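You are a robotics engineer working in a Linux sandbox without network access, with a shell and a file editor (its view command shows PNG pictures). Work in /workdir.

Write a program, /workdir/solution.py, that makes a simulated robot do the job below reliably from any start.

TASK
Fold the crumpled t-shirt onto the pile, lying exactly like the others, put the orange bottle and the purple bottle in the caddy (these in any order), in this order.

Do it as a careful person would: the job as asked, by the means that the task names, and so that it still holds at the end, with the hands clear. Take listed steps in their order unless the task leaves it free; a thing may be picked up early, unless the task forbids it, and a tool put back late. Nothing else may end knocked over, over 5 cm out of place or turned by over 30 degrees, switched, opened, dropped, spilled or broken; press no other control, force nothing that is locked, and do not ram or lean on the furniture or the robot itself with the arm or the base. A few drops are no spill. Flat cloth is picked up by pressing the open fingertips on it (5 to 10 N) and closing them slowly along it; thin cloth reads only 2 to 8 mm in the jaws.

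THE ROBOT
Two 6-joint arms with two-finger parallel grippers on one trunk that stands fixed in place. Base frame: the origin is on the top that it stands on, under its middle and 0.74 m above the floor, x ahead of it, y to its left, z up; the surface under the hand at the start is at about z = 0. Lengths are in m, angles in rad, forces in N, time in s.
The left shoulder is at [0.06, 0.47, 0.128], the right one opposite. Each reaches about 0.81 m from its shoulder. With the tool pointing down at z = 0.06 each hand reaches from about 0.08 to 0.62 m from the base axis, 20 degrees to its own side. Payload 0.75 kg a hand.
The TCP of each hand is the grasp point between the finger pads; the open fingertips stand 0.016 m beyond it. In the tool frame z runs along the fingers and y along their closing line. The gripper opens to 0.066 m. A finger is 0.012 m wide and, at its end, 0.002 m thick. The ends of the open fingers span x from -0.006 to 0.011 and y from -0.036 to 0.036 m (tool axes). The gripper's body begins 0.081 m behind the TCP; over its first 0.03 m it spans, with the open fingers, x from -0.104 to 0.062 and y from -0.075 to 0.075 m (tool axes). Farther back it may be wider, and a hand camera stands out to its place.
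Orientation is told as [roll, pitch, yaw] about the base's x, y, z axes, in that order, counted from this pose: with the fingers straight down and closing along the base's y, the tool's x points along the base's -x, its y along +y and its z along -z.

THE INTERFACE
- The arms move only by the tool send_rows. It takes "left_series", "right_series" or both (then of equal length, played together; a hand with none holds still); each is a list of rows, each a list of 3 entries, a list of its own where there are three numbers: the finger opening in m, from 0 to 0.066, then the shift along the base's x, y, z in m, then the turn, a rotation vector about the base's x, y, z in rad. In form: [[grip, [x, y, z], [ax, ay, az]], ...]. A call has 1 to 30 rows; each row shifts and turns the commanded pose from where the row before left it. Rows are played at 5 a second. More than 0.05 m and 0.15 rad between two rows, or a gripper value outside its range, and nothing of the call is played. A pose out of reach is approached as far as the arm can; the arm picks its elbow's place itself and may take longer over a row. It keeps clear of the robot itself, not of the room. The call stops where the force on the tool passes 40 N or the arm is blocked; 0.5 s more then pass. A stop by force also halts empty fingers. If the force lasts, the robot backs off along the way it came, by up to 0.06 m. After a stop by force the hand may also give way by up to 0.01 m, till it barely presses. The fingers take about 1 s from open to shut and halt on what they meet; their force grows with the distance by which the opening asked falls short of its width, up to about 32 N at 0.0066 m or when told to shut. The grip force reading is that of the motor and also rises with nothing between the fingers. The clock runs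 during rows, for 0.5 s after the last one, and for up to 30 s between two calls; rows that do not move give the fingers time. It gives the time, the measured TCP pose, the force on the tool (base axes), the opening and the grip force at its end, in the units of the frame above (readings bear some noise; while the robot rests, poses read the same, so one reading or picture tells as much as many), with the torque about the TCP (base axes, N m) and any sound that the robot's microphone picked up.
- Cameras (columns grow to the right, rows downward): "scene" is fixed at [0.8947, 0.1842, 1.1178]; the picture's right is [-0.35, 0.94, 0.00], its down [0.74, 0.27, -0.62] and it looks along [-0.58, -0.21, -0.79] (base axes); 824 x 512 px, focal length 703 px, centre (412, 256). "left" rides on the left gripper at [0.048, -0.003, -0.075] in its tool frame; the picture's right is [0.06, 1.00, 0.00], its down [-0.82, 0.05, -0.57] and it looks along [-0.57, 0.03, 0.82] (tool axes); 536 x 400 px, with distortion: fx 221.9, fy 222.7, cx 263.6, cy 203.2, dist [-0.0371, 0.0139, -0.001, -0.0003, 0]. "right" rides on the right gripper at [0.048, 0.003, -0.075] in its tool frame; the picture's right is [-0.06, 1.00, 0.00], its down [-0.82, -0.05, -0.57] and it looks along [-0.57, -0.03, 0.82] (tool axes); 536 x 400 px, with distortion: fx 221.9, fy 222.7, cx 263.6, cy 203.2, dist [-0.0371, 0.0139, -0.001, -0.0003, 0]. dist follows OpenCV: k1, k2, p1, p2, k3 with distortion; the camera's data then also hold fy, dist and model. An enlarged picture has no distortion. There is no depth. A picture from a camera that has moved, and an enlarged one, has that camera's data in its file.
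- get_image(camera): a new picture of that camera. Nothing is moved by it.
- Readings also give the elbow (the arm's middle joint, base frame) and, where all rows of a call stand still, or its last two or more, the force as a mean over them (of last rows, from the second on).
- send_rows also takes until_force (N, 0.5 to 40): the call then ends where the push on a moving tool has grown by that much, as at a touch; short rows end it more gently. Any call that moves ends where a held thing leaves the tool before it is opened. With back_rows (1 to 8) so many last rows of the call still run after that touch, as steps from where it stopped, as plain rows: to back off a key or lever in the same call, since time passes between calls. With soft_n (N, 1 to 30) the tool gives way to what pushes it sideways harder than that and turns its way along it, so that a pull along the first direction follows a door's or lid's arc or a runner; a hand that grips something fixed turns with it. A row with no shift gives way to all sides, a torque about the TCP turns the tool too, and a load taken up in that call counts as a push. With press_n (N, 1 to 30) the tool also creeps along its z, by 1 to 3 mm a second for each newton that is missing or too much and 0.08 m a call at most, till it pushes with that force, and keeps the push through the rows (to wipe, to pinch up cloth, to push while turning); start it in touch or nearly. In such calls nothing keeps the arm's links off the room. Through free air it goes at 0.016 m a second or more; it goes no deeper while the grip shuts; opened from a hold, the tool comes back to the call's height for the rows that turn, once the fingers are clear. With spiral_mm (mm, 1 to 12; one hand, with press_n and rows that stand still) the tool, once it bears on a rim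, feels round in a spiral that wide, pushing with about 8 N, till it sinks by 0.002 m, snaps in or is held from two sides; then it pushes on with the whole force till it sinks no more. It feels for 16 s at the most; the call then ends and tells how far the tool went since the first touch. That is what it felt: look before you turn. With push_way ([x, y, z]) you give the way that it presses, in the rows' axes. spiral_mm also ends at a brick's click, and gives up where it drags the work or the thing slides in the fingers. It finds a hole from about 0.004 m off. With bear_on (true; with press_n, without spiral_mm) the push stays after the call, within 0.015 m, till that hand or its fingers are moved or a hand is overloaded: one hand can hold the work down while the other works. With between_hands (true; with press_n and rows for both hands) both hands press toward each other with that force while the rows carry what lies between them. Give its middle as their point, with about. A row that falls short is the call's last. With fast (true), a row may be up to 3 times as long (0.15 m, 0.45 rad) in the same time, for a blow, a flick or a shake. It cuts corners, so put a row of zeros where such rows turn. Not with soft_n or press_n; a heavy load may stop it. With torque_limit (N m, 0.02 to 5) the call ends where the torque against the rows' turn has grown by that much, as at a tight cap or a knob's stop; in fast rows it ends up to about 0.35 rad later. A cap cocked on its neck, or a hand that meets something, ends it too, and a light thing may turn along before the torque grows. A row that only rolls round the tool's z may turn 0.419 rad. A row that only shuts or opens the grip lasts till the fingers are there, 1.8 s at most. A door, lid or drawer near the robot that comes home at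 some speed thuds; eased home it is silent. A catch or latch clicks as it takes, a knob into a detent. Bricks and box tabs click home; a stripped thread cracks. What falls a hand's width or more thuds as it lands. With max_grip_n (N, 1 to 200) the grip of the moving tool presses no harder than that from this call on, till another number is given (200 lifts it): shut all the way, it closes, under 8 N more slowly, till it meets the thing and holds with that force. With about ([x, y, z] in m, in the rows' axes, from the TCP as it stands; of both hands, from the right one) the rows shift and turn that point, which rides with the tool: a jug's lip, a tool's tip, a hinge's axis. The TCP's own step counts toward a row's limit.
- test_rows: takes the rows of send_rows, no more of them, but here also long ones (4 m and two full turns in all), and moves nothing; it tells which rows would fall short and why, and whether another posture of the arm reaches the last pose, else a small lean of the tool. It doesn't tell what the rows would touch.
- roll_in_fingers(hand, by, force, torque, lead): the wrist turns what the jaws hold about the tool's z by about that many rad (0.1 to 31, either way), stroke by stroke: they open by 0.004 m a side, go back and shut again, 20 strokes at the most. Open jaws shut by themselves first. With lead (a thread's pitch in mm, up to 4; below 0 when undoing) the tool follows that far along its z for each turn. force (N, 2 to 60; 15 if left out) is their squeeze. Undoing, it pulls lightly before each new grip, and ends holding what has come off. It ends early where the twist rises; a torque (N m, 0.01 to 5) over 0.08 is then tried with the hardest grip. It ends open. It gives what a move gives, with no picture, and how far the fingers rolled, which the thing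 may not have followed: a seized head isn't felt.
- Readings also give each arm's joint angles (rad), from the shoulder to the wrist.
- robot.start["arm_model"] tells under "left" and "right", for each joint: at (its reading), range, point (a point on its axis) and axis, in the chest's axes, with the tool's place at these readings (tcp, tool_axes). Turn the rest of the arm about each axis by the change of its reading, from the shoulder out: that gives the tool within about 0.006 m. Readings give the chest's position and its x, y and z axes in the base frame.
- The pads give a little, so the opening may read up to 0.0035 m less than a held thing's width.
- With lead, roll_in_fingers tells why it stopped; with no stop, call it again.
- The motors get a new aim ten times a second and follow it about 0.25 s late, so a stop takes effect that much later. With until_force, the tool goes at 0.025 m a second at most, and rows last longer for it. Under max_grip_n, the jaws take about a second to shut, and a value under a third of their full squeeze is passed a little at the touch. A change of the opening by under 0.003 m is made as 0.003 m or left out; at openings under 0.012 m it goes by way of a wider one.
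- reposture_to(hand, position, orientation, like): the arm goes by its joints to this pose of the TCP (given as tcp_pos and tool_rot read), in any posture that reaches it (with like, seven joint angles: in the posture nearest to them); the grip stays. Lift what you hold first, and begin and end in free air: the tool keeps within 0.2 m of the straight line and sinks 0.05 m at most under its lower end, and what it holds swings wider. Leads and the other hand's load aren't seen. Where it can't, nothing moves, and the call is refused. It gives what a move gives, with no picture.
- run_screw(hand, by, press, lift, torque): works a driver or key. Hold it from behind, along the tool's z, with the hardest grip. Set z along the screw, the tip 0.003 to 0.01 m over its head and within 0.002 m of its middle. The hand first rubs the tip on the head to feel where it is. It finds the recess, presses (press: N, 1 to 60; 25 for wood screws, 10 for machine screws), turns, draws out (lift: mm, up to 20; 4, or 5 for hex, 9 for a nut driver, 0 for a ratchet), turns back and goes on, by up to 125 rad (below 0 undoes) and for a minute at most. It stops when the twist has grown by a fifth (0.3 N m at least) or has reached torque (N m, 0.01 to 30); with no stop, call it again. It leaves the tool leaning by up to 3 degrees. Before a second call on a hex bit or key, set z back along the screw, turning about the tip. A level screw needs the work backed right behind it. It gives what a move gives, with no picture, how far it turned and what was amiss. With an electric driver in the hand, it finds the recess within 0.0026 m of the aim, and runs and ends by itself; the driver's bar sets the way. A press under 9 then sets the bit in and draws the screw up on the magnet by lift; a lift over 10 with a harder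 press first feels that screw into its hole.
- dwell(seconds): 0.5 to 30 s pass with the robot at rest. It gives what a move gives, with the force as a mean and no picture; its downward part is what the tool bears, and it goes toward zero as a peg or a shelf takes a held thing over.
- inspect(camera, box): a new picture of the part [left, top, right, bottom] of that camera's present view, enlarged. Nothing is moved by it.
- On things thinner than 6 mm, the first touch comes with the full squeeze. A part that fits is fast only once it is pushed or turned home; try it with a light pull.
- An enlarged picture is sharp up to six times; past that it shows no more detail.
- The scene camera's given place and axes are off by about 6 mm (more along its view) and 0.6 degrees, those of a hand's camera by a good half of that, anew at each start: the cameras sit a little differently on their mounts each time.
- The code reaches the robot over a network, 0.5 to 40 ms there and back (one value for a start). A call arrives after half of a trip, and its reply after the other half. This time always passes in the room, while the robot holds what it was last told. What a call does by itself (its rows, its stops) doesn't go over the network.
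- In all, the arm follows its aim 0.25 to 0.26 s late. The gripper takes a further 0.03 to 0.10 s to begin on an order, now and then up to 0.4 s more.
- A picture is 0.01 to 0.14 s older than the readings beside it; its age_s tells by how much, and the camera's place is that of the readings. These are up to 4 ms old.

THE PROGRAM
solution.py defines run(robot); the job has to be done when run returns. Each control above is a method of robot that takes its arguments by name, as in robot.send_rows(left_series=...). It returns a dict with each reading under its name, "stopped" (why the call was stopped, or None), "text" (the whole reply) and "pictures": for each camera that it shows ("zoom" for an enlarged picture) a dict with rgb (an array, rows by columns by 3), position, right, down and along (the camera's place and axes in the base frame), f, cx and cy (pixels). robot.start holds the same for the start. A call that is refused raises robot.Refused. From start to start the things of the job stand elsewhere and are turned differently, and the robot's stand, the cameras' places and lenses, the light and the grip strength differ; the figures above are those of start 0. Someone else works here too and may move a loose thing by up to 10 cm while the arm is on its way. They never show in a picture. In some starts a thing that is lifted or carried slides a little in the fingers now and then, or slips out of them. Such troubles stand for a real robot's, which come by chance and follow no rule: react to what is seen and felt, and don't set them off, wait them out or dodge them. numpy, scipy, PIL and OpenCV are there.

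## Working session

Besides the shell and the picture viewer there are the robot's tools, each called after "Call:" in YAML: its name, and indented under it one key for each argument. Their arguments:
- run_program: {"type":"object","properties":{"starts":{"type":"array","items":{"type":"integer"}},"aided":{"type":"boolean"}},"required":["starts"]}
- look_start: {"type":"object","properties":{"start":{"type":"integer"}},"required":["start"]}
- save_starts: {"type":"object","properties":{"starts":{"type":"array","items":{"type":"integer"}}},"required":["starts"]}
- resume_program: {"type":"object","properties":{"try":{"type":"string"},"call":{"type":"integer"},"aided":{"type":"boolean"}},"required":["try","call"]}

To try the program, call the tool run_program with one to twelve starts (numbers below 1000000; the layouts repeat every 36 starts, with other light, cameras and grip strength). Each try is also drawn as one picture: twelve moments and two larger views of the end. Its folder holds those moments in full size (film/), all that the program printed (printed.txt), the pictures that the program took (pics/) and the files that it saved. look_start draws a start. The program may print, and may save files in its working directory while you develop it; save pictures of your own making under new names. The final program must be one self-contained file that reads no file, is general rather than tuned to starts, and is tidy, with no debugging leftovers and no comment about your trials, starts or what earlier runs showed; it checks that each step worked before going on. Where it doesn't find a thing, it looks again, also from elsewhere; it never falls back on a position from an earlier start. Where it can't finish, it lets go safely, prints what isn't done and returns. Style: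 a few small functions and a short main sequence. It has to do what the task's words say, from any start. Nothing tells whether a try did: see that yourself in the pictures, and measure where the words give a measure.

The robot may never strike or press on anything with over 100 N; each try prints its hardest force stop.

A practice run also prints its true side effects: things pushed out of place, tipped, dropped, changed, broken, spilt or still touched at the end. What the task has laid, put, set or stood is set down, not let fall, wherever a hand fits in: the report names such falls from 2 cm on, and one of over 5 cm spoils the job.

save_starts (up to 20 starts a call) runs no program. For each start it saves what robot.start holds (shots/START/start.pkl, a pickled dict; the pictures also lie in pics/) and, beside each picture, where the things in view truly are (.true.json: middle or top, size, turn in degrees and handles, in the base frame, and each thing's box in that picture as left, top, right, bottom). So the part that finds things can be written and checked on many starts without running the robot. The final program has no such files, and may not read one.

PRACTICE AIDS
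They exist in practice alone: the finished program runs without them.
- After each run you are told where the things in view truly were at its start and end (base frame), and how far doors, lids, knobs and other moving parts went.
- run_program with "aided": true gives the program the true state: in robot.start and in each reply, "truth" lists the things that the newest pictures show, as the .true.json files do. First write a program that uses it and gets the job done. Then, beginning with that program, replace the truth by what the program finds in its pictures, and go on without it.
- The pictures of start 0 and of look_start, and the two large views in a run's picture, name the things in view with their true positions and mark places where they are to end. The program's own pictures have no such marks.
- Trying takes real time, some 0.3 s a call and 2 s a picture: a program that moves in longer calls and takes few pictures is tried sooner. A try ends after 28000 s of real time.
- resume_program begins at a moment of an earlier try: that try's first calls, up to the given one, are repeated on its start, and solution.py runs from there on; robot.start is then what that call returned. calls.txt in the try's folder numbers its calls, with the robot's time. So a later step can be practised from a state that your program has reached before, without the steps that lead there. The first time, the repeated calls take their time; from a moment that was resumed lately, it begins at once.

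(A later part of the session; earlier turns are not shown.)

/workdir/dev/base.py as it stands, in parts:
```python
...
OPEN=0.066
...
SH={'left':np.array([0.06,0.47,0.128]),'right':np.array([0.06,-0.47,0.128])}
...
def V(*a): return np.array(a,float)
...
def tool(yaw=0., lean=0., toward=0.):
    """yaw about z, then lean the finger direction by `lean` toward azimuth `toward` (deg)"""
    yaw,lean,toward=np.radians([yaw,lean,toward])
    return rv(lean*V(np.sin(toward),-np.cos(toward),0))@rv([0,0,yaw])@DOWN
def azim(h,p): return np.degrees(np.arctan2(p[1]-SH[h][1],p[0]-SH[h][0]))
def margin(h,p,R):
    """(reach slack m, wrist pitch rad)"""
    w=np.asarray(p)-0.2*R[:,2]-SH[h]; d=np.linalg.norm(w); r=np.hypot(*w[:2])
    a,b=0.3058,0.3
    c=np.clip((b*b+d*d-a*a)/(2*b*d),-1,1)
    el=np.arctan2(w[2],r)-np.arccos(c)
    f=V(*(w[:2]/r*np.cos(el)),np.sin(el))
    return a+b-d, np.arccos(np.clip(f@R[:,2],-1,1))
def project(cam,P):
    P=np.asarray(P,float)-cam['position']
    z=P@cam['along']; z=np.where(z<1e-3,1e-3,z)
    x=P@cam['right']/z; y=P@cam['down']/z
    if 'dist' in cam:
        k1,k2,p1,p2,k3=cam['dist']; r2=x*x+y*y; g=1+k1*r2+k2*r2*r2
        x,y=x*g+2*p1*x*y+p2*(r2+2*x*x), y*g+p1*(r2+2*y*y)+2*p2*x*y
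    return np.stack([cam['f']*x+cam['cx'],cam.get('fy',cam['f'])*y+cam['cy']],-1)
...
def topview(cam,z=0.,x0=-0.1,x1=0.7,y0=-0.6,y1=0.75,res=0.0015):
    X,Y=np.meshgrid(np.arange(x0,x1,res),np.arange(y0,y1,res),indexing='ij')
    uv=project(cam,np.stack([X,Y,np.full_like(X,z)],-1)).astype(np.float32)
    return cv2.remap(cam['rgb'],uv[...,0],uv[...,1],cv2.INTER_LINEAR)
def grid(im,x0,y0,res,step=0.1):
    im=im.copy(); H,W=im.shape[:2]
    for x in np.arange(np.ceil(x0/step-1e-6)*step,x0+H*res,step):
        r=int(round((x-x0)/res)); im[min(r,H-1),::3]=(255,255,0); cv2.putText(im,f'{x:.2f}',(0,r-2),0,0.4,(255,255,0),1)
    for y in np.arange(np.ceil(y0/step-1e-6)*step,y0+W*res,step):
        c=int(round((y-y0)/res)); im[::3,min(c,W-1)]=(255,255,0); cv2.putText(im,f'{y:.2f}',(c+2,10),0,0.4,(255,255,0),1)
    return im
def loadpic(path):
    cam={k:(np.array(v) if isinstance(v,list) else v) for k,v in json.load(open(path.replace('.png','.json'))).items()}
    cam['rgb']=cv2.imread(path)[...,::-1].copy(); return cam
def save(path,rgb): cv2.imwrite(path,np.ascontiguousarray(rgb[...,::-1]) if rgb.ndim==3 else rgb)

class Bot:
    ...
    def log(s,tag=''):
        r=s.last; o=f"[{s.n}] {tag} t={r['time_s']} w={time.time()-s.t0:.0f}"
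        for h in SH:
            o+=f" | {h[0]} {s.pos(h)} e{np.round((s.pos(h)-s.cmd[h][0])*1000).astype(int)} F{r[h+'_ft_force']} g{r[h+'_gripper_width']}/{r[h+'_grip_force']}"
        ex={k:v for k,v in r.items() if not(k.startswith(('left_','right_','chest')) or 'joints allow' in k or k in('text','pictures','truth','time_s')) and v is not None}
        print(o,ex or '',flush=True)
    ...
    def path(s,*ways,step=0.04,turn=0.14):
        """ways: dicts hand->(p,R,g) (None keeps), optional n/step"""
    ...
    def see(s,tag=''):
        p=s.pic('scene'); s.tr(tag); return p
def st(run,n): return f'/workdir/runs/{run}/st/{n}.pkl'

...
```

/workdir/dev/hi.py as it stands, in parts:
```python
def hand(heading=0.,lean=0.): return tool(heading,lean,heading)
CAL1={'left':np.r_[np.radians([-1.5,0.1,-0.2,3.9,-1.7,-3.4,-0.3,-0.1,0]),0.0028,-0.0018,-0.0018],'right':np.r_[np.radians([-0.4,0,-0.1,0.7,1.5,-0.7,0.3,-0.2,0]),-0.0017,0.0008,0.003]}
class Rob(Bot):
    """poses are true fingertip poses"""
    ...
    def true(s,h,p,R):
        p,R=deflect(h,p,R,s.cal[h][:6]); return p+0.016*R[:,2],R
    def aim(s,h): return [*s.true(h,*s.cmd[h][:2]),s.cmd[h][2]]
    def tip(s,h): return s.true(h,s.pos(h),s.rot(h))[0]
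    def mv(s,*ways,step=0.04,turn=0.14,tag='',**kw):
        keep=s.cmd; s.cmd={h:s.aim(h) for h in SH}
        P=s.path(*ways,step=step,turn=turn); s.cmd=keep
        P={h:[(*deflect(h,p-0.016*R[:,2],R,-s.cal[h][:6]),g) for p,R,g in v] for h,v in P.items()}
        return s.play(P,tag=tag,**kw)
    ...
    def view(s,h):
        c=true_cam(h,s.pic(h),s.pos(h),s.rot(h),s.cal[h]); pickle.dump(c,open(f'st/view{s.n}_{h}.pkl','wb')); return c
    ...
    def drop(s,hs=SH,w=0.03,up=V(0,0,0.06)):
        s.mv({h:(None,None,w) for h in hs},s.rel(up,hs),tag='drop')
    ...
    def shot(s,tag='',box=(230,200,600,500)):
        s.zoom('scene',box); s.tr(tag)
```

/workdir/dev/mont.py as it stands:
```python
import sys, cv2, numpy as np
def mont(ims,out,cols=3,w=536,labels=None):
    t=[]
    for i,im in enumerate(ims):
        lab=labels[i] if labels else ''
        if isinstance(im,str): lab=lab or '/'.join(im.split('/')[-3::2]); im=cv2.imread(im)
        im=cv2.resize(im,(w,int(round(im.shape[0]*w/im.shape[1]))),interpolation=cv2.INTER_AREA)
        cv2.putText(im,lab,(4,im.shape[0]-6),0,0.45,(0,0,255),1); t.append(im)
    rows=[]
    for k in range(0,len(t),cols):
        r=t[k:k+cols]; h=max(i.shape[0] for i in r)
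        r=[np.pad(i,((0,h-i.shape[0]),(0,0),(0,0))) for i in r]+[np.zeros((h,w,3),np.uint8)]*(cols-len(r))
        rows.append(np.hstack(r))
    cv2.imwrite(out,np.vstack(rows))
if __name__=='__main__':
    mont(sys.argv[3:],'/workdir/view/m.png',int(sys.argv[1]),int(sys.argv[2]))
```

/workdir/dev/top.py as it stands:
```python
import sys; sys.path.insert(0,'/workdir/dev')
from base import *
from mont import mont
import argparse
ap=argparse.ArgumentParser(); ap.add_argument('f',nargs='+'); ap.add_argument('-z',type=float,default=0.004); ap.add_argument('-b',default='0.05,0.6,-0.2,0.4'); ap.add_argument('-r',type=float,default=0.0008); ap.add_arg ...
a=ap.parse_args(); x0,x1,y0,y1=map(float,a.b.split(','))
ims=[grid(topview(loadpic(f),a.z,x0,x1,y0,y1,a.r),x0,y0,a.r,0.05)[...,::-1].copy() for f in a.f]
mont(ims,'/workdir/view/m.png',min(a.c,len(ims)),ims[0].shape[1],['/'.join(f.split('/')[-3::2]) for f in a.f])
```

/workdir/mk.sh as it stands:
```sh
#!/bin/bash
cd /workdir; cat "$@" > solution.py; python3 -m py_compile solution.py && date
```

View /workdir/view/m.png

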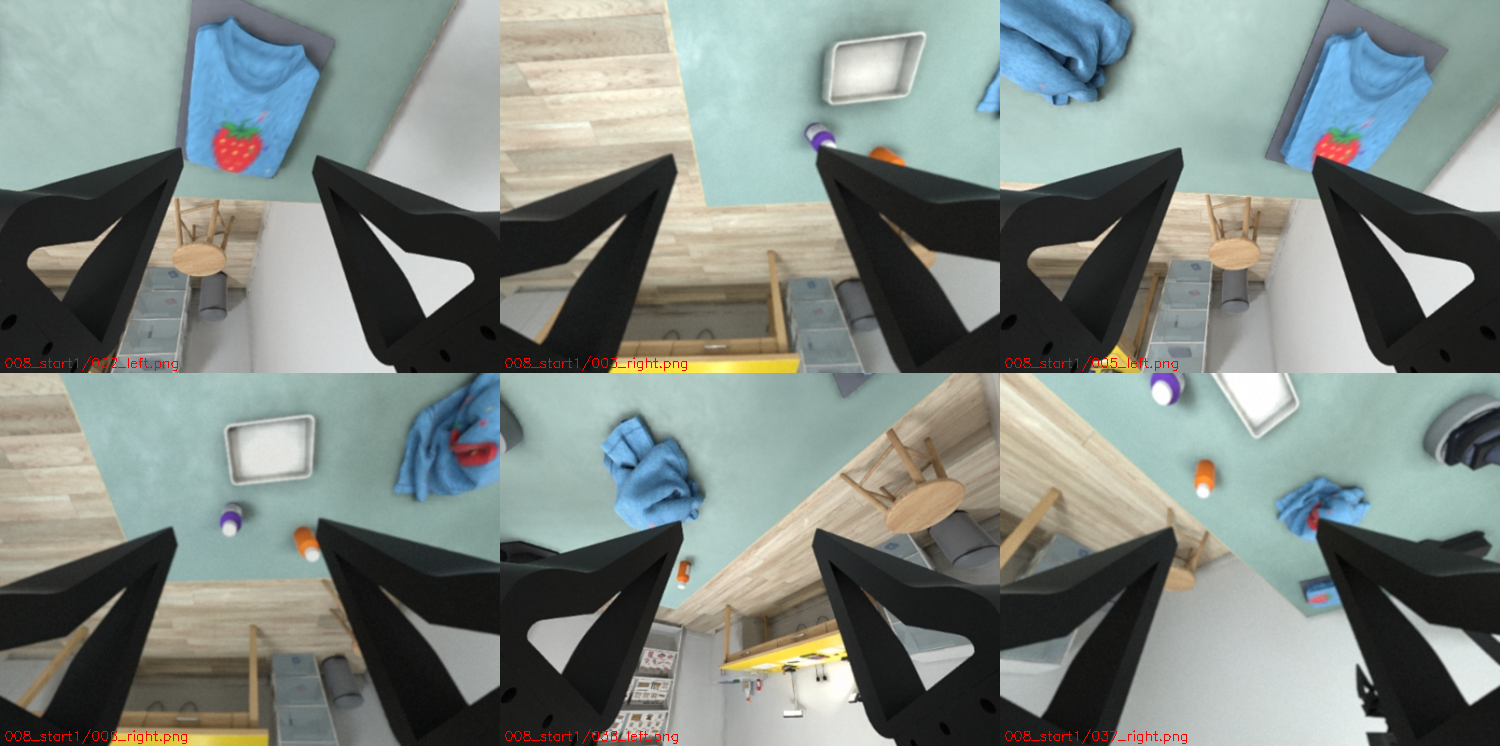

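```bash
cd /workdir; cat > dev/colstat.py <<'E'
import sys; sys.path.insert(0,'/workdir/dev')
from base import *
def lc(rgb):
    L=np.log(rgb.astype(np.float32)+8); return np.stack([L[...,0]-L[...,1],L[...,2]-L[...,1]],-1)
for s in list(range(36)):
    cam=loadpic(f'shots/{s}/pics/000_scene.png'); T=json.load(open(f'shots/{s}/pics/000_scene.true.json'))
    T={t['name']:t for t in T}
    top=topview(cam,0,0.0,0.45,-0.35,0.35,0.004); ok=top.max(2)>90
    ref=np.median(lc(top)[ok],0); tb=np.median(top[ok],0)
    o=f'{s} table {tb} ref {ref.round(2)}'
    def at(p,r=3):
        u,v=project(cam,V(*p)).astype(int)
        if not(r<u<824-r and r<v<512-r): return None
        px=cam['rgb'][v-r:v+r+1,u-r:u+r+1].reshape(-1,3); return (np.median(lc(px),0)-ref).round(2), np.median(px,0).astype(int)
    c=T['painting t-shirt']['own_corners'][3] if 'painting t-shirt' in T else None
    if c: o+=f" shirt {at((0.6*V(*c)+0.4*V(*T['painting t-shirt']['centre'])))}"
    # table front edge from the rectified picture
    tv=topview(cam,0,0.3,0.75,-0.45,0.45,0.003); d=np.linalg.norm(lc(tv)-ref,axis=2); g=(d<0.08)&(tv.max(2)>60); vis=tv.max(2)>0
    g=cv2.morphologyEx(g.astype(np.uint8),cv2.MORPH_OPEN,np.ones((3,3)))>0
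    e=[]
    for j in (20,80,150,220,280):
        k=np.nonzero(g[:,j])[0]
        e.append(round(0.3+0.003*k.max(),3) if len(k) and k.max()<145 and vis[k.max()+3,j] else None)
    print(o,'edge',e)
E
python3 dev/colstat.py | sed 's/array//g; s/, dtype=float32//g'
```

```text
Traceback (most recent call last):
  File "/workdir/dev/colstat.py", line 7, in <module>
    T={t['name']:t for t in T}
       ~^^^^^^^^
TypeError: string indices must be integers, not 'str'
```

```bash
cd /workdir; python3 -c "
import json; d=json.load(open('shots/1/pics/000_scene.true.json')); print(d.keys())"; sed -i "s/for t in T}/for t in T['things']}/" dev/colstat.py; python3 dev/colstat.py | sed 's/array//g; s/, dtype=float32//g; s/np.float64//g'
```

```text
dict_keys(['time_s', 'things'])
0 table [134. 153. 151.] ref [-0.12 -0.03] shirt (([-0.3 ,  0.29]), ([ 67, 106, 140])) edge [(0.567), (0.567), None, None, None]
1 table [157. 182. 180.] ref [-0.14 -0.03] shirt (([-0.28,  0.3 ]), ([ 85, 130, 168])) edge [(0.558), (0.558), (0.558), (0.558), (0.558)]
2 table [148. 163. 159.] ref [-0.1  -0.04] shirt (([-0.21,  0.28]), ([103, 144, 185])) edge [(0.558), None, None, None, None]
3 table [164. 195. 196.] ref [-0.17 -0.01] shirt (([-0.28,  0.29]), ([101, 164, 219])) edge [(0.558), None, None, None, None]
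4 table [144. 167. 168.] ref [-0.14 -0.01] shirt (([-0.27,  0.27]), ([ 93, 140, 185])) edge [(0.564), (0.564), None, None, None]
5 table [155. 178. 174.] ref [-0.13 -0.03] shirt (([-0.27,  0.31]), ([ 80, 122, 161])) edge [None, None, (0.552), (0.549), (0.546)]
6 table [185. 207. 197.] ref [-0.11 -0.05] shirt (([-0.27,  0.29]), ([101, 151, 195])) edge [(0.558), (0.558), None, None, None]
7 table [149. 158. 144.] ref [-0.06 -0.1 ] shirt (([-0.25,  0.33]), ([ 64,  90, 115])) edge [(0.567), None, None, None, None]
8 table [167. 187. 170.] ref [-0.1 -0.1] shirt (([-0.25,  0.3 ]), ([ 81, 121, 150])) edge [None, None, (0.555), (0.555), (0.552)]
9 table [140. 172. 177.] ref [-0.2   0.02] shirt (([-0.32,  0.32]), ([ 53,  94, 135])) edge [None, None, None, None, None]
10 table [160. 186. 184.] ref [-0.14 -0.02] shirt (([-0.34,  0.33]), ([ 53,  93, 128])) edge [(0.552), (0.552), None, None, None]
11 table [152. 175. 174.] ref [-0.13 -0.02] shirt (([-0.21,  0.27]), ([102, 145, 190])) edge [(0.555), (0.552), (0.552), None, None]
12 table [157. 186. 184.] ref [-0.16 -0.02] shirt (([-0.26,  0.27]), ([120, 185, 242])) edge [(0.513), (0.513), (0.516), None, None]
13 table [159. 181. 178.] ref [-0.12 -0.03] shirt (([-0.25,  0.29]), ([ 89, 134, 174])) edge [(0.564), None, None, None, None]
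14 table [162. 138. 111.] ref [ 0.15 -0.21] shirt (([-0.29,  0.3 ]), ([ 82,  95, 105])) edge [(0.519), (0.519), (0.519), None, None]
15 table [141. 172. 181.] ref [-0.2   0.03] shirt (([-0.2 ,  0.26]), ([ 97, 147, 198])) edge [(0.555), (0.555), (0.555), None, None]
16 table [177. 196. 197.] ref [-0.1 -0. ] shirt (([-0.3 ,  0.29]), ([ 93, 143, 194])) edge [None, (0.555), None, None, None]
17 table [137. 161. 165.] ref [-0.15  0.01] shirt (([-0.25,  0.29]), ([ 84, 128, 174])) edge [(0.516), (0.516), (0.516), None, None]
18 table [160. 185. 183.] ref [-0.14 -0.02] shirt (([-0.28,  0.3 ]), ([ 88, 134, 177])) edge [(0.552), None, None, None, None]
19 table [166. 192. 182.] ref [-0.14 -0.06] shirt (([-0.25,  0.29]), ([ 95, 145, 183])) edge [None, None, None, None, None]
20 table [148. 168. 154.] ref [-0.12 -0.09] shirt (([-0.28,  0.3 ]), ([ 85, 130, 161])) edge [(0.555), (0.558), (0.561), (0.564), None]
21 table [160. 181. 177.] ref [-0.12 -0.03] shirt (([-0.27,  0.29]), ([ 77, 114, 147])) edge [None, None, (0.564), (0.561), (0.561)]
22 table [150. 174. 171.] ref [-0.15 -0.04] shirt (([-0.28,  0.28]), ([ 99, 156, 202])) edge [(0.561), (0.561), None, None, None]
23 table [194. 215. 197.] ref [-0.1  -0.09] shirt (([-0.27,  0.27]), ([142, 207, 249])) edge [(0.558), (0.558), (0.558), None, None]
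24 table [142. 159. 151.] ref [-0.12 -0.07] shirt (([-0.3 ,  0.34]), ([ 48,  78, 107])) edge [(0.564), (0.561), None, None, None]
25 table [132. 153. 156.] ref [-0.14  0.  ] shirt (([-0.34,  0.33]), ([ 46,  80, 117])) edge [None, None, None, None, None]
26 table [158. 193. 199.] ref [-0.19  0.02] shirt (([-0.31,  0.31]), ([ 61, 109, 154])) edge [(0.549), (0.552), None, None, None]
27 table [172. 193. 185.] ref [-0.11 -0.05] shirt (([-0.27,  0.29]), ([ 97, 144, 187])) edge [(0.549), (0.549), (0.552), None, None]
28 table [136. 162. 158.] ref [-0.16 -0.03] shirt (([-0.28,  0.31]), ([ 58,  95, 128])) edge [None, (0.57), (0.57), (0.573), (0.573)]
29 table [146. 163. 164.] ref [-0.1  -0.01] shirt (([-0.29,  0.29]), ([ 57,  90, 123])) edge [(0.501), (0.498), (0.495), None, None]
30 table [150. 160. 150.] ref [-0.07 -0.08] shirt (([-0.26,  0.28]), ([ 97, 138, 169])) edge [(0.558), (0.555), None, None, None]
31 table [169. 187. 179.] ref [-0.1  -0.05] shirt (([-0.32,  0.33]), ([ 53,  86, 115])) edge [(0.57), (0.57), (0.57), None, None]
32 table [134. 157. 158.] ref [-0.15 -0.01] shirt (([-0.27,  0.33]), ([ 50,  81, 115])) edge [None, None, (0.549), (0.549), (0.546)]
33 table [174. 186. 173.] ref [-0.06 -0.09] shirt (([-0.33,  0.32]), ([ 84, 127, 164])) edge [None, (0.489), (0.549), (0.549), (0.519)]
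34 table [150. 174. 170.] ref [-0.14 -0.04] shirt (([-0.29,  0.31]), ([ 86, 136, 180])) edge [None, None, None, None, None]
35 table [136. 154. 146.] ref [-0.11 -0.06] shirt (([-0.26,  0.29]), ([ 82, 121, 155])) edge [None, None, (0.549), (0.549), (0.552)]
```

```bash
cd /workdir; python3 dev/top.py shots/25/pics/000_scene.png shots/29/pics/000_scene.png shots/25/pics/000_left.png shots/25/pics/000_right.png -b=-0.15,0.65,-0.6,0.75 -r 0.0018 -z 0; python3 - <<'E'
import json
for s in range(36):
    T={}
    for c in ('scene','left','right'):
        for t in json.load(open(f'/workdir/shots/{s}/pics/000_{c}.true.json'))['things']: T.setdefault(t['name'],t)
    f=lambda n:(T[n]['centre'][:2] if n in T else None)
    print(s,'shirt',f('painting t-shirt'),'board',f('shirt board'),T.get('shirt board',{}).get('yaw'),'caddy',f('caddy'),T.get('caddy',{}).get('yaw'),'or',f('orange bottle'),'pu',f('purple bottle'))
E
```

```text
0 shirt [0.289, 0.098] board None None caddy [0.241, -0.174] 84.0 or [0.415, -0.182] pu [0.416, -0.314]
1 shirt [0.272, 0.044] board [0.345, 0.495] 79.0 caddy [0.286, -0.271] -86.0 or [0.444, -0.199] pu [0.389, -0.338]
2 shirt [0.261, 0.126] board None None caddy [0.263, -0.24] -50.0 or [0.436, -0.185] pu [0.408, -0.296]
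3 shirt [0.359, 0.074] board None None caddy [0.258, -0.292] 90.0 or [0.437, -0.242] pu [0.35, -0.348]
4 shirt [0.283, 0.006] board [0.32, 0.428] 77.0 caddy [0.257, -0.357] 74.0 or [0.371, -0.307] pu [0.434, -0.386]
5 shirt [0.36, 0.081] board [0.374, 0.462] 65.0 caddy [0.27, -0.267] 87.0 or [0.435, -0.262] pu [0.368, -0.388]
6 shirt [0.239, 0.181] board None None caddy [0.229, -0.238] 97.0 or [0.361, -0.21] pu [0.353, -0.302]
7 shirt [0.247, 0.173] board None None caddy [0.252, -0.222] 96.0 or [0.402, -0.144] pu [0.437, -0.265]
8 shirt [0.351, 0.151] board [0.352, 0.492] 69.0 caddy [0.271, -0.223] 122.0 or [0.411, -0.212] pu [0.43, -0.342]
9 shirt [0.367, 0.071] board None None caddy [0.255, -0.269] 130.0 or [0.437, -0.28] pu [0.432, -0.368]
10 shirt [0.348, 0.175] board None None caddy [0.269, -0.187] 123.0 or [0.442, -0.206] pu [0.426, -0.299]
11 shirt [0.271, 0.149] board None None caddy [0.259, -0.226] 99.0 or [0.421, -0.157] pu [0.39, -0.302]
12 shirt [0.255, 0.171] board [0.329, 0.49] 92.0 caddy [0.192, -0.233] 114.0 or [0.401, -0.253] pu [0.333, -0.363]
13 shirt [0.225, 0.161] board None None caddy [0.227, -0.235] 74.0 or [0.432, -0.16] pu [0.419, -0.301]
14 shirt [0.217, 0.073] board [0.33, 0.421] 71.0 caddy [0.208, -0.322] 75.0 or [0.362, -0.279] pu [0.314, -0.393]
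15 shirt [0.343, 0.082] board None None caddy [0.22, -0.24] 100.0 or [0.45, -0.231] pu [0.367, -0.261]
16 shirt [0.337, 0.104] board None None caddy [0.226, -0.259] 117.0 or [0.409, -0.167] pu [0.418, -0.268]
17 shirt [0.232, 0.045] board None None caddy [0.236, -0.239] 76.0 or [0.369, -0.221] pu [0.33, -0.324]
18 shirt [0.265, 0.144] board None None caddy [0.27, -0.218] 74.0 or [0.404, -0.212] pu [0.376, -0.297]
19 shirt [0.249, 0.207] board None None caddy [0.255, -0.255] 85.0 or [0.404, -0.176] pu [0.358, -0.305]
20 shirt [0.321, -0.028] board [0.301, 0.421] 75.0 caddy [0.282, -0.269] 59.0 or [0.442, -0.286] pu [0.417, -0.356]
21 shirt [0.284, 0.189] board None None caddy [0.301, -0.24] -107.0 or [0.424, -0.135] pu [0.426, -0.317]
22 shirt [0.35, 0.122] board None None caddy [0.25, -0.266] 79.0 or [0.408, -0.17] pu [0.372, -0.309]
23 shirt [0.347, 0.088] board [0.341, 0.427] 105.0 caddy [0.248, -0.321] 97.0 or [0.419, -0.273] pu [0.428, -0.35]
24 shirt [0.272, 0.12] board None None caddy [0.262, -0.238] 80.0 or [0.41, -0.248] pu [0.399, -0.362]
25 shirt [0.14, 0.128] board None None caddy [0.132, -0.25] 97.0 or [0.336, -0.13] pu [0.279, -0.255]
26 shirt [0.238, 0.121] board None None caddy [0.223, -0.236] 10.0 or [0.438, -0.176] pu [0.438, -0.265]
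27 shirt [0.363, 0.124] board [0.363, 0.511] 107.0 caddy [0.259, -0.235] 74.0 or [0.443, -0.186] pu [0.436, -0.296]
28 shirt [0.244, 0.05] board None None caddy [0.231, -0.327] 63.0 or [0.457, -0.207] pu [0.348, -0.405]
29 shirt [0.237, 0.206] board None None caddy [0.223, -0.268] 37.0 or [0.407, -0.131] pu [0.384, -0.272]
30 shirt [0.306, 0.181] board None None caddy [0.222, -0.234] 56.0 or [0.409, -0.128] pu [0.363, -0.259]
31 shirt [0.299, 0.202] board None None caddy [0.279, -0.194] -103.0 or [0.412, -0.141] pu [0.432, -0.292]
32 shirt [0.367, 0.119] board None None caddy [0.243, -0.204] 90.0 or [0.412, -0.128] pu [0.365, -0.312]
33 shirt [0.276, 0.149] board None None caddy [0.259, -0.178] 111.0 or [0.411, -0.157] pu [0.379, -0.256]
34 shirt [0.287, 0.141] board None None caddy [0.247, -0.232] 53.0 or [0.449, -0.256] pu [0.403, -0.332]
35 shirt [0.272, 0.078] board None None caddy [0.246, -0.19] 72.0 or [0.442, -0.201] pu [0.364, -0.306]
```

View /workdir/view/m.png

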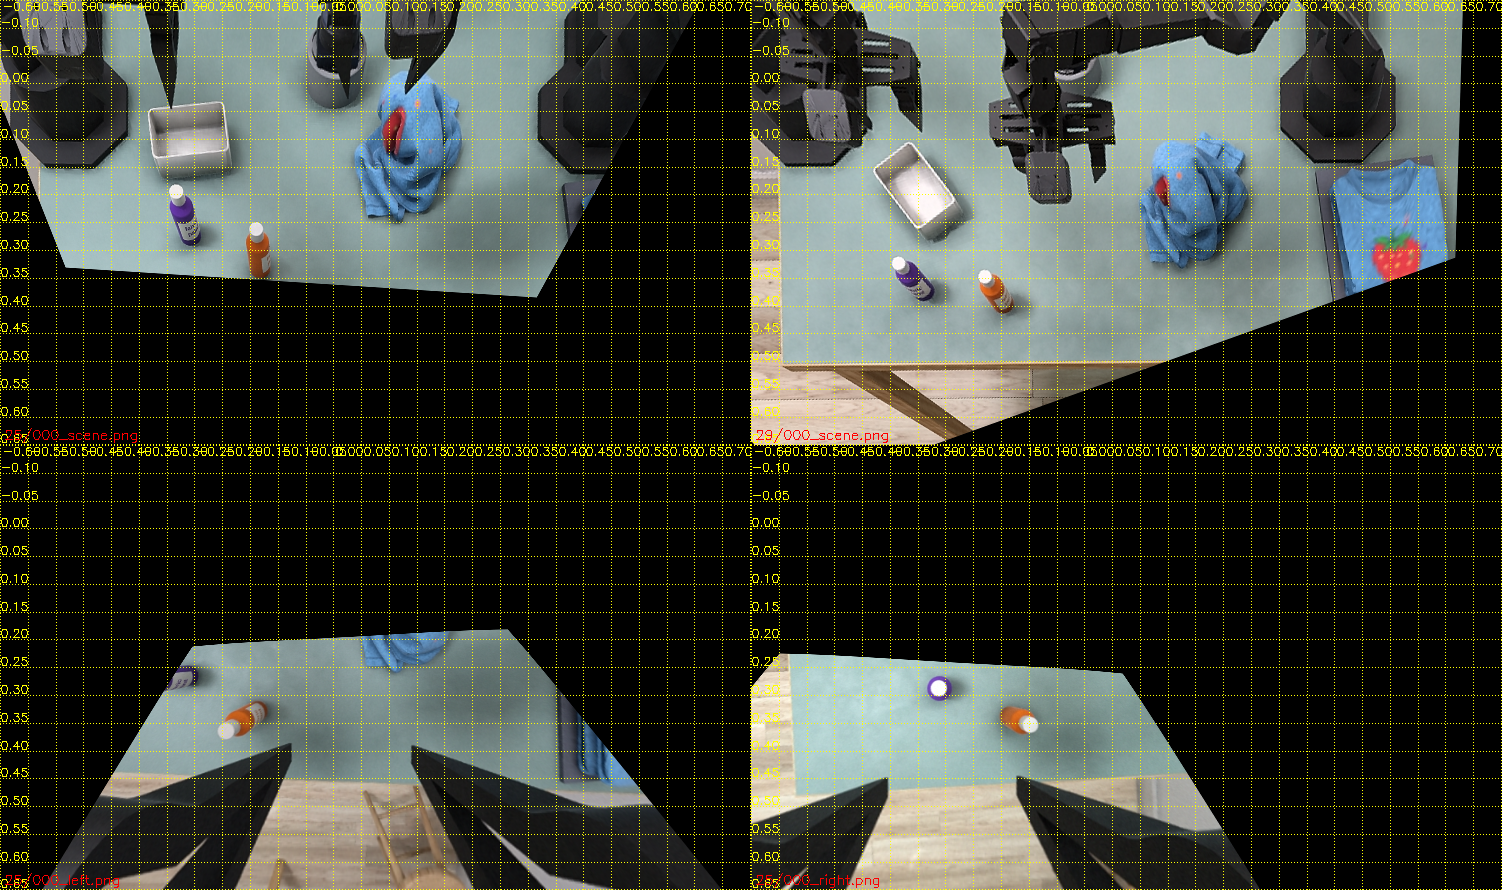

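```bash
cd /workdir; cat > dev/vis.py <<'E'
RES=0.002
GRID=np.stack(np.meshgrid(np.arange(-0.05,0.66,RES),np.arange(-0.62,0.72,RES),indexing='ij'),-1)
def chroma(rgb):
    L=np.log(rgb.astype(np.float32)+8); return np.stack([L[...,0]-L[...,1],L[...,2]-L[...,1]],-1)
def disc(n): return cv2.getStructuringElement(cv2.MORPH_ELLIPSE,(n,n))
def morph(m,op,n): return cv2.morphologyEx(m.astype(np.uint8),op,disc(n))>0
def rectify(cam,z):
    P=np.dstack([GRID,np.full(GRID.shape[:2],z)]); d=P-cam['position']; d/=np.linalg.norm(d,axis=2,keepdims=True)
    uv=project(cam,P).astype(np.float32)
    free=~morph(cam['rgb'].max(2)<65,cv2.MORPH_DILATE,7)
    seen=cv2.remap(free.astype(np.uint8),uv[...,0],uv[...,1],cv2.INTER_NEAREST)*(d@cam['along']>0.4)
    return cv2.remap(cam['rgb'],uv[...,0],uv[...,1],cv2.INTER_LINEAR,borderMode=cv2.BORDER_REPLICATE),seen*-d[...,2]
def table_tint(cam):
    rgb,q=rectify(cam,0.); c=chroma(rgb)[(q>0.6)&(GRID[...,0]<0.45)&(abs(GRID[...,1])<0.5)]
    H,ea,eb=np.histogram2d(*c.T,bins=60,range=[[-.6,.6]]*2); i,j=np.unravel_index(cv2.GaussianBlur(H,(0,0),1).argmax(),H.shape)
    return np.median(c[np.linalg.norm(c-[ea[i]+.01,eb[j]+.01],axis=1)<0.08],0)
def mosaic(cams,z):
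    R=[rectify(c,z) for c in cams]; q=np.array([r[1] for r in R]); k=q.argmax(0)[None,...,None]
    rgb=np.take_along_axis(np.array([r[0] for r in R]),k,0)[0]*(q.max(0)>0)[...,None]
    tint=np.take_along_axis(np.array([chroma(r[0])-c['tint'] for r,c in zip(R,cams)]),k,0)[0]*(q.max(0)>0)[...,None]
    return rgb,tint,q.max(0)>0
def blue(t): return (t[...,1]-t[...,0]>0.3)&(t[...,0]<0)
def largest(m):
    n,lab,stats,_=cv2.connectedComponentsWithStats(m.astype(np.uint8)); return lab==1+stats[1:,4].argmax() if n>1 else m
from scipy.ndimage import binary_fill_holes
def shirt_mask(t,ymax=0.38):
    red=(t[...,0]>0.7)&(t[...,1]>-0.4)&(t[...,1]<0.5)
    b=blue(t)&(GRID[...,1]<ymax); b|=red&morph(largest(b),cv2.MORPH_DILATE,41)
    return binary_fill_holes(largest(morph(morph(b,cv2.MORPH_CLOSE,5),cv2.MORPH_OPEN,3)))
def outline(m):
    c=max(cv2.findContours(m.astype(np.uint8),cv2.RETR_EXTERNAL,cv2.CHAIN_APPROX_NONE)[0],key=len)[:,0]
    return GRID[c[:,1],c[:,0]]
def dbg(name,rgb,m=None,pts=(),box=(0.02,0.62,-0.22,0.66)):
    i0,i1=[int(round((x+0.05)/RES)) for x in box[:2]]; j0,j1=[int(round((y+0.62)/RES)) for y in box[2:]]
    im=cv2.resize(np.ascontiguousarray(rgb[i0:i1,j0:j1]).astype(np.uint8),None,fx=2,fy=2,interpolation=cv2.INTER_CUBIC)
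    px=lambda p:(int(round((p[1]-box[2])/RES*2+.5)),int(round((p[0]-box[0])/RES*2+.5)))
    im=grid(im,box[0],box[2],RES/2,0.05)
    if m is not None and m.any():
        for p in outline(m)[::3]: cv2.circle(im,px(p),0,(255,0,255))
    for p in pts: cv2.circle(im,px(p),3,(255,0,0),-1)
    save(name,im)
def look(b,yc=0.08,x=0.30,half=0.21,z=0.005,name=None):
    b.mv({'left':(V(x,yc+half,0.30),hand(-90,10),OPEN),'right':(V(x,yc-half,0.28),hand(90,10),OPEN)},{'n':1},step=0.047,tag='look')
    cams=[b.view(h) for h in SH]
    for c,h in zip(cams,SH): c['tint']=b.mem.setdefault('tint',{}).setdefault(h,table_tint(c))
    rgb,t,seen=mosaic(cams,z); m=shirt_mask(t); dbg(f'top{b.n:03d}.png',rgb,m)
    return m
E
cat > dev/e10.py <<'E'
def pinch2(b,T,w=0.03,force=7,via=None):
    ways=[{h:(V(*p[:2],via),R,w) for h,(p,R) in T.items()}] if via else []
    b.mv(*ways,{h:(p+V(0,0,0.04),R,w) for h,(p,R) in T.items()},{h:(p+V(0,0,0.012),) for h,(p,R) in T.items()},tag='hover')
    e={h:(b.tip(h)-b.aim(h)[0])*V(1,1,0) for h in T}
    b.mv({**{h:(p-e[h],) for h,(p,R) in T.items()},'n':2},tag='touch')
    b.mv({**{h:(None,None,None) for h in T},'n':3},{h:(None,None,0.) for h in T},tag='shut',press_n=force)
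def run(robot):
    b=Rob(robot,st('012_start1',28),CAL1)
    look(b)
    pinch2(b,{'left':(V(0.274,0.178,0.006),hand(-25,0)),'right':(V(0.272,-0.006,0.006),hand(25,0))},w=0.03,via=0.12)
    print(b.last['text'])
    ways=[]
    for a in (30,60,90,120,150,175):
        x=0.385-0.112*np.cos(np.radians(a))+0.02*a/180; z=0.10*np.sin(np.radians(a))+0.002
        ways.append({'left':(V(x,0.183,z),hand(-25,0)),'right':(V(x,-0.011,z+0.008),hand(35,a/175*18))})
    b.mv(*ways[:2],step=0.03);  b.shot()
    b.mv(*ways[2:],{'n':1},step=0.03); b.shot()
    b.drop(up=V(0.0,0,0.05)); look(b); b.shot()
E
./mk.sh dev/base.py dev/hi.py dev/vis.py dev/e10.py
```

```text
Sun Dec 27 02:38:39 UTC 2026
```

Call:
resume_program:
  try: "012_start1"
  call: 28
  aided: true

```text
start 1: the program ran to its end; ended at 56 s after 15 calls; force stops 0; side effects: none; picture: runs/015_start1/film.png
truly, at the start (base frame, m): painting t-shirt middle [0.272, 0.044, 0.032], its own corners (two of the hem, then the upper outer ends) [[0.349, 0.064, 0.001], [0.279, 0.042, 0.001], [0.205, 0.133, 0.001], [0.341, -0.021, 0.001]], the middle of its top edge [0.185, 0.051, 0.005], 20% lying open; orange bottle middle [0.444, -0.199, 0.044], turned 108.0 degrees; paint caddy top [0.286, -0.271, 0.004], turned -86.0 degrees; purple bottle middle [0.389, -0.338, 0.044], turned -79.0 degrees; folded t-shirt middle [0.35, 0.497, 0.039], turned 80.0 degrees; folded t-shirt middle [0.342, 0.503, 0.018], turned 79.0 degrees; shirt board middle [0.345, 0.495, 0.004], turned 79.0 degrees; caddy middle [0.286, -0.271, 0.02], turned -86.0 degrees
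truly, at the end (base frame, m): painting t-shirt middle [0.359, 0.081, 0.006], its own corners (two of the hem, then the upper outer ends) [[0.146, -0.063, 0.002], [0.135, 0.225, 0.002], [0.41, 0.212, 0.013], [0.445, -0.112, 0.003]], the middle of its top edge [0.485, 0.091, 0.026], 82% lying open; orange bottle middle [0.444, -0.199, 0.044], turned 108.0 degrees; paint caddy top [0.286, -0.271, 0.004], turned -86.0 degrees; purple bottle middle [0.389, -0.338, 0.044], turned -79.0 degrees; caddy middle [0.286, -0.271, 0.02], turned -86.0 degrees; folded t-shirt middle [0.35, 0.497, 0.039], turned 80.0 degrees; folded t-shirt middle [0.342, 0.503, 0.018], turned 79.0 degrees; shirt board middle [0.345, 0.495, 0.004], turned 79.0 degrees
0.8 w=23 | l [274 178   8] e[-1  1  2] F[0 0 2] g0.0295 | r [271  -6   6] e[-2 -1  0] F[0 2 2] g0.0302 
[34] shut t=46.9 w=79 | l [275 177   5] e[ 0  0 -1] F[-2  2  8] g0.0036 | r [273  -3   5] e[-1  2 -1] F[ 0 -1  8] g0.0036 
time_s: 46.9
left_tcp_pos: [0.2699, 0.1814, 0.0211]
left_tool_rot: [-0.035, 0.04, -0.433]
left_ft_force: [-1.5, 2.3, 8.3]
left_mean force: [-0.77, 1.04, 8.19]
left_moment: [-0.05, -0.08, 0.0]
left_gripper_width: 0.0036
left_grip_force: 4.5
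left_joint angles: [0.913, 0.227, 0.0, 2.014, 0.065, 0.922, 0.442]
left_elbow: [0.137, 0.3711, 0.4069]
right_tcp_pos: [0.273, 0.002, 0.0202]
right_tool_rot: [0.016, -0.044, 0.435]
right_ft_force: [-0.4, -1.1, 8.5]
right_mean force: [-0.3, -0.13, 8.32]
right_moment: [0.04, 0.03, -0.03]
right_gripper_width: 0.0036
right_grip_force: 4.0
right_joint angles: [1.154, 0.654, 0.0, 1.292, -0.019, 1.154, 0.724]
right_elbow: [0.153, -0.26, 0.3301]
left joints allow a turn about the tool's z of: [3.491, -2.618]
right joints allow a turn about the tool's z of: [2.269, -3.665]
chest position: [-0.0001, 0.0001, 0.1282]
chest axes: [[1.0, 0.0, 0.0002], [0.0, 1.0, 0.0], [-0.0002, 0.0, 1.0]]
[35]  t=48.4 w=89 | l [330 184  82] e[-6  1 -7] F[-3  1 -1] g0.0029 | r [329 -11  76] e[ -6   0 -21] F[-1 -1 -2] g0.0022 
   truth  c [0.299, 0.082, 0.016] own [[0.13, -0.048, 0.002], [0.121, 0.226, 0.002], [0.325, 0.302, 0.009], [0.365, -0.11, 0.017]] neck [0.311, 0.083, 0.082] top 0.095 open 0.63 corners [[0.377, -0.131, 0.012], [0.367, 0.296, 0.006], [0.12, 0.232, 0.011], [0.125, -0.058, 0.005]] {}
[37]  t=51.1 w=108 | l [509 178   7] e[-7 -5 -4] F[-5  1  6] g0.0022 | r [508  -6  11] e[-8  5 -8] F[2 4 3] g0.0022 
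   truth  c [0.358, 0.08, 0.005] own [[0.145, -0.063, 0.002], [0.135, 0.225, 0.002], [0.392, 0.216, 0.016], [0.445, -0.112, 0.003]] neck [0.485, 0.085, 0.012] top 0.033 open 0.82 corners [[0.449, -0.136, 0.002], [0.512, 0.198, 0.009], [0.135, 0.23, 0.011], [0.144, -0.068, 0.012]] {}
[39] drop t=53.3 w=126 | l [510 187  35] e[ -5   3 -25] F[ 0  0 -2] g0.0299 | r [512 -12  54] e[ -4  -1 -14] F[-7 -8 -2] g0.0299 
[40] look t=55.9 w=135 | l [301 290 288] e[  1   0 -12] F[ 1  0 -2] g0.0659 | r [ 303 -128  264] e[  3   2 -16] F[3 4 1] g0.0659 
   truth  c [0.359, 0.081, 0.006] own [[0.146, -0.063, 0.002], [0.135, 0.225, 0.002], [0.41, 0.212, 0.013], [0.445, -0.112, 0.003]] neck [0.485, 0.091, 0.026] top 0.047 open 0.82 corners [[0.449, -0.136, 0.002], [0.515, 0.213, 0.011], [0.135, 0.23, 0.011], [0.145, -0.068, 0.012]] {}
```

```bash
cd /workdir; cat runs/015_start1/printed.txt | grep '^\['; python3 dev/top.py runs/015_start1/pics/*zoom.png -r 0.0011 -c 3; cp view/m.png view/m1.png; python3 dev/mont.py 2 760 runs/015_start1/top*.png; python3 dev/mont.py 1 1520 view/m1.png view/m.png
```

```text
[29] look t=36.2 w=3 | l [299 292 298] e[-1  2 -2] F[-2  2 -4] g0.0659 | r [ 300 -131  277] e[ 1 -1 -3] F[-3 -4 -4] g0.0659 
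[32] hover t=39.4 w=10 | l [273 179  22] e[-1  1  4] F[ 0 -1  1] g0.0306 | r [271  -7  19] e[-1 -1  2] F[1 2 2] g0.0302 
[33] touch t=40.8 w=23 | l [274 178   8] e[-1  1  2] F[0 0 2] g0.0295 | r [271  -6   6] e[-2 -1  0] F[0 2 2] g0.0302 
[34] shut t=46.9 w=79 | l [275 177   5] e[ 0  0 -1] F[-2  2  8] g0.0036 | r [273  -3   5] e[-1  2 -1] F[ 0 -1  8] g0.0036 
[35]  t=48.4 w=89 | l [330 184  82] e[-6  1 -7] F[-3  1 -1] g0.0029 | r [329 -11  76] e[ -6   0 -21] F[-1 -1 -2] g0.0022 
[37]  t=51.1 w=108 | l [509 178   7] e[-7 -5 -4] F[-5  1  6] g0.0022 | r [508  -6  11] e[-8  5 -8] F[2 4 3] g0.0022 
[39] drop t=53.3 w=126 | l [510 187  35] e[ -5   3 -25] F[ 0  0 -2] g0.0299 | r [512 -12  54] e[ -4  -1 -14] F[-7 -8 -2] g0.0299 
[40] look t=55.9 w=135 | l [301 290 288] e[  1   0 -12] F[ 1  0 -2] g0.0659 | r [ 303 -128  264] e[  3   2 -16] F[3 4 1] g0.0659 
```

View /workdir/view/m.png

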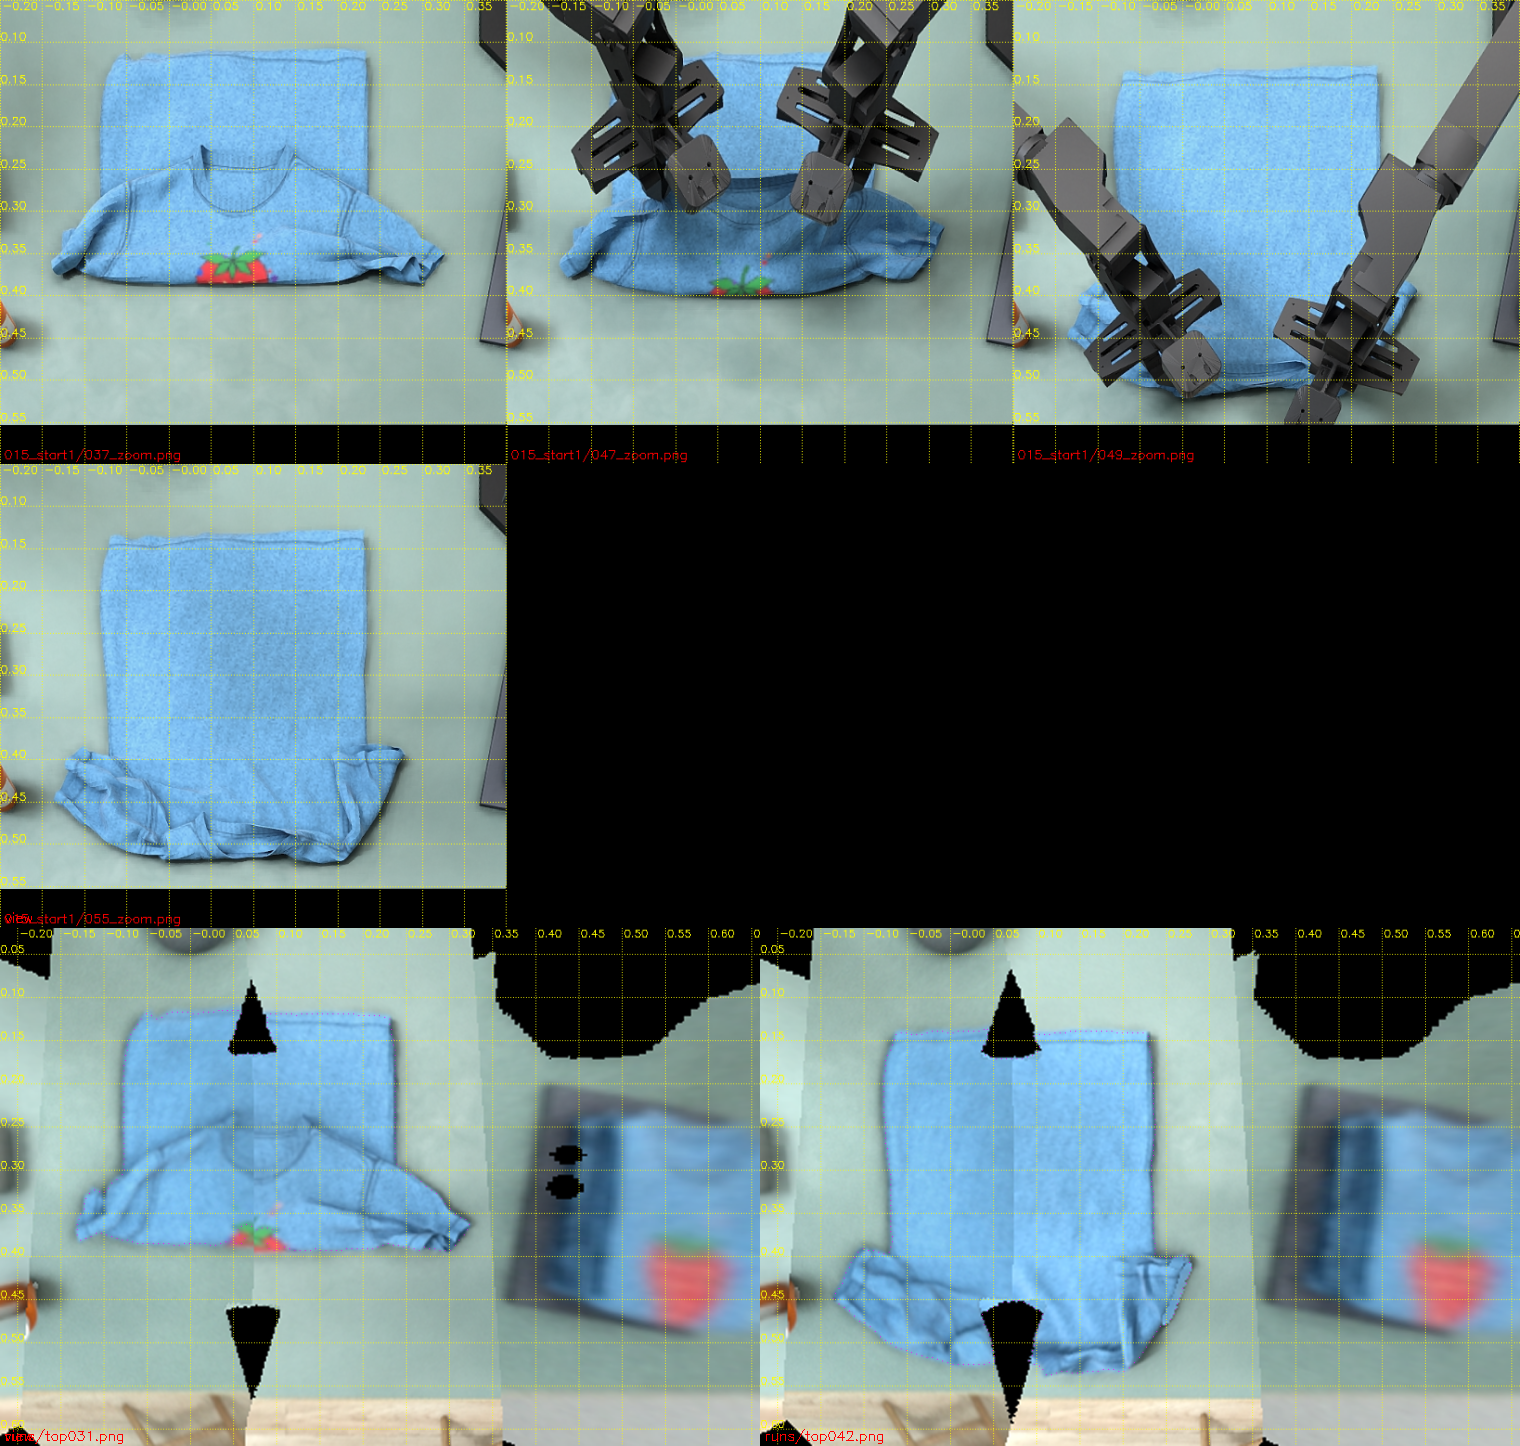

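```bash
cd /workdir; python3 - <<'E'
s=open('dev/e10.py').read()
open('dev/p2.py','w').write(s[:s.index('def run')]+'''
def reach(h,p,yaw,least=0.,slack=0.025):
    """the most upright tool pose that reaches fingertip p"""
    for lean in np.arange(least,85,1.):
        R=tool(yaw,lean,azim(h,p)); m=margin(h,p-0.016*R[:,2],R)
        if m[0]>slack and m[1]<2.1: break
    return R
''')
E
sed -i "s/def look(b,yc=0.08,x=0.30,half=0.21/def look(b,yc=0.08,x=0.32,half=0.19/; s/hand(-90,10),OPEN/hand(-90,13),OPEN/; s/hand(90,10),OPEN/hand(90,13),OPEN/" dev/vis.py
cat > dev/e11.py <<'E'
def run(robot):
    b=Rob(robot,st('012_start1',28),CAL1)
    pinch2(b,{'left':(V(0.130,0.225,0.004),hand(0,0)),'right':(V(0.138,-0.055,0.004),hand(0,0))},w=0.04,via=0.12)
    yc=0.085; w=0.14
    def both(x,z): return {h:(V(x,yc+s*w,z),reach(h,V(x,yc+s*w,z),0)) for h,s in (('left',1),('right',-1))}
    b.mv(both(0.15,0.08),both(0.25,0.22),both(0.38,0.33),both(0.46,0.44),both(0.53,0.44),{'n':3},step=0.04,tag='lift'); b.see()
    b.mv(both(0.52,0.40),both(0.43,0.31),both(0.3,0.19),step=0.03,tag='lay'); b.see()
    b.mv(both(0.17,0.07),both(0.11,0.012),step=0.03,tag='lay'); b.shot()
    b.mv({'left':(V(0.11,yc+0.11,0.045),)},{'left':(V(0.11,yc+0.08,0.04),)},{'left':(V(0.11,yc+0.055,0.015),)},step=0.02,tag='fold')
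    b.drop(['left']); b.mv({'left':(V(0.2,0.33,0.15),)})
    b.mv({'right':(V(0.11,yc-0.11,0.045),)},{'right':(V(0.11,yc-0.08,0.04),reach('right',V(0.11,yc-0.08,0.04),0))},{'right':(V(0.11,yc-0.055,0.015),reach('right',V(0.11,yc-0.055,0.07),0))},step=0.02,tag='fold')
    b.drop(['right']); look(b); b.shot()
E
./mk.sh dev/base.py dev/hi.py dev/vis.py dev/p2.py dev/e11.py
```

```text
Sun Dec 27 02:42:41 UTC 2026
```

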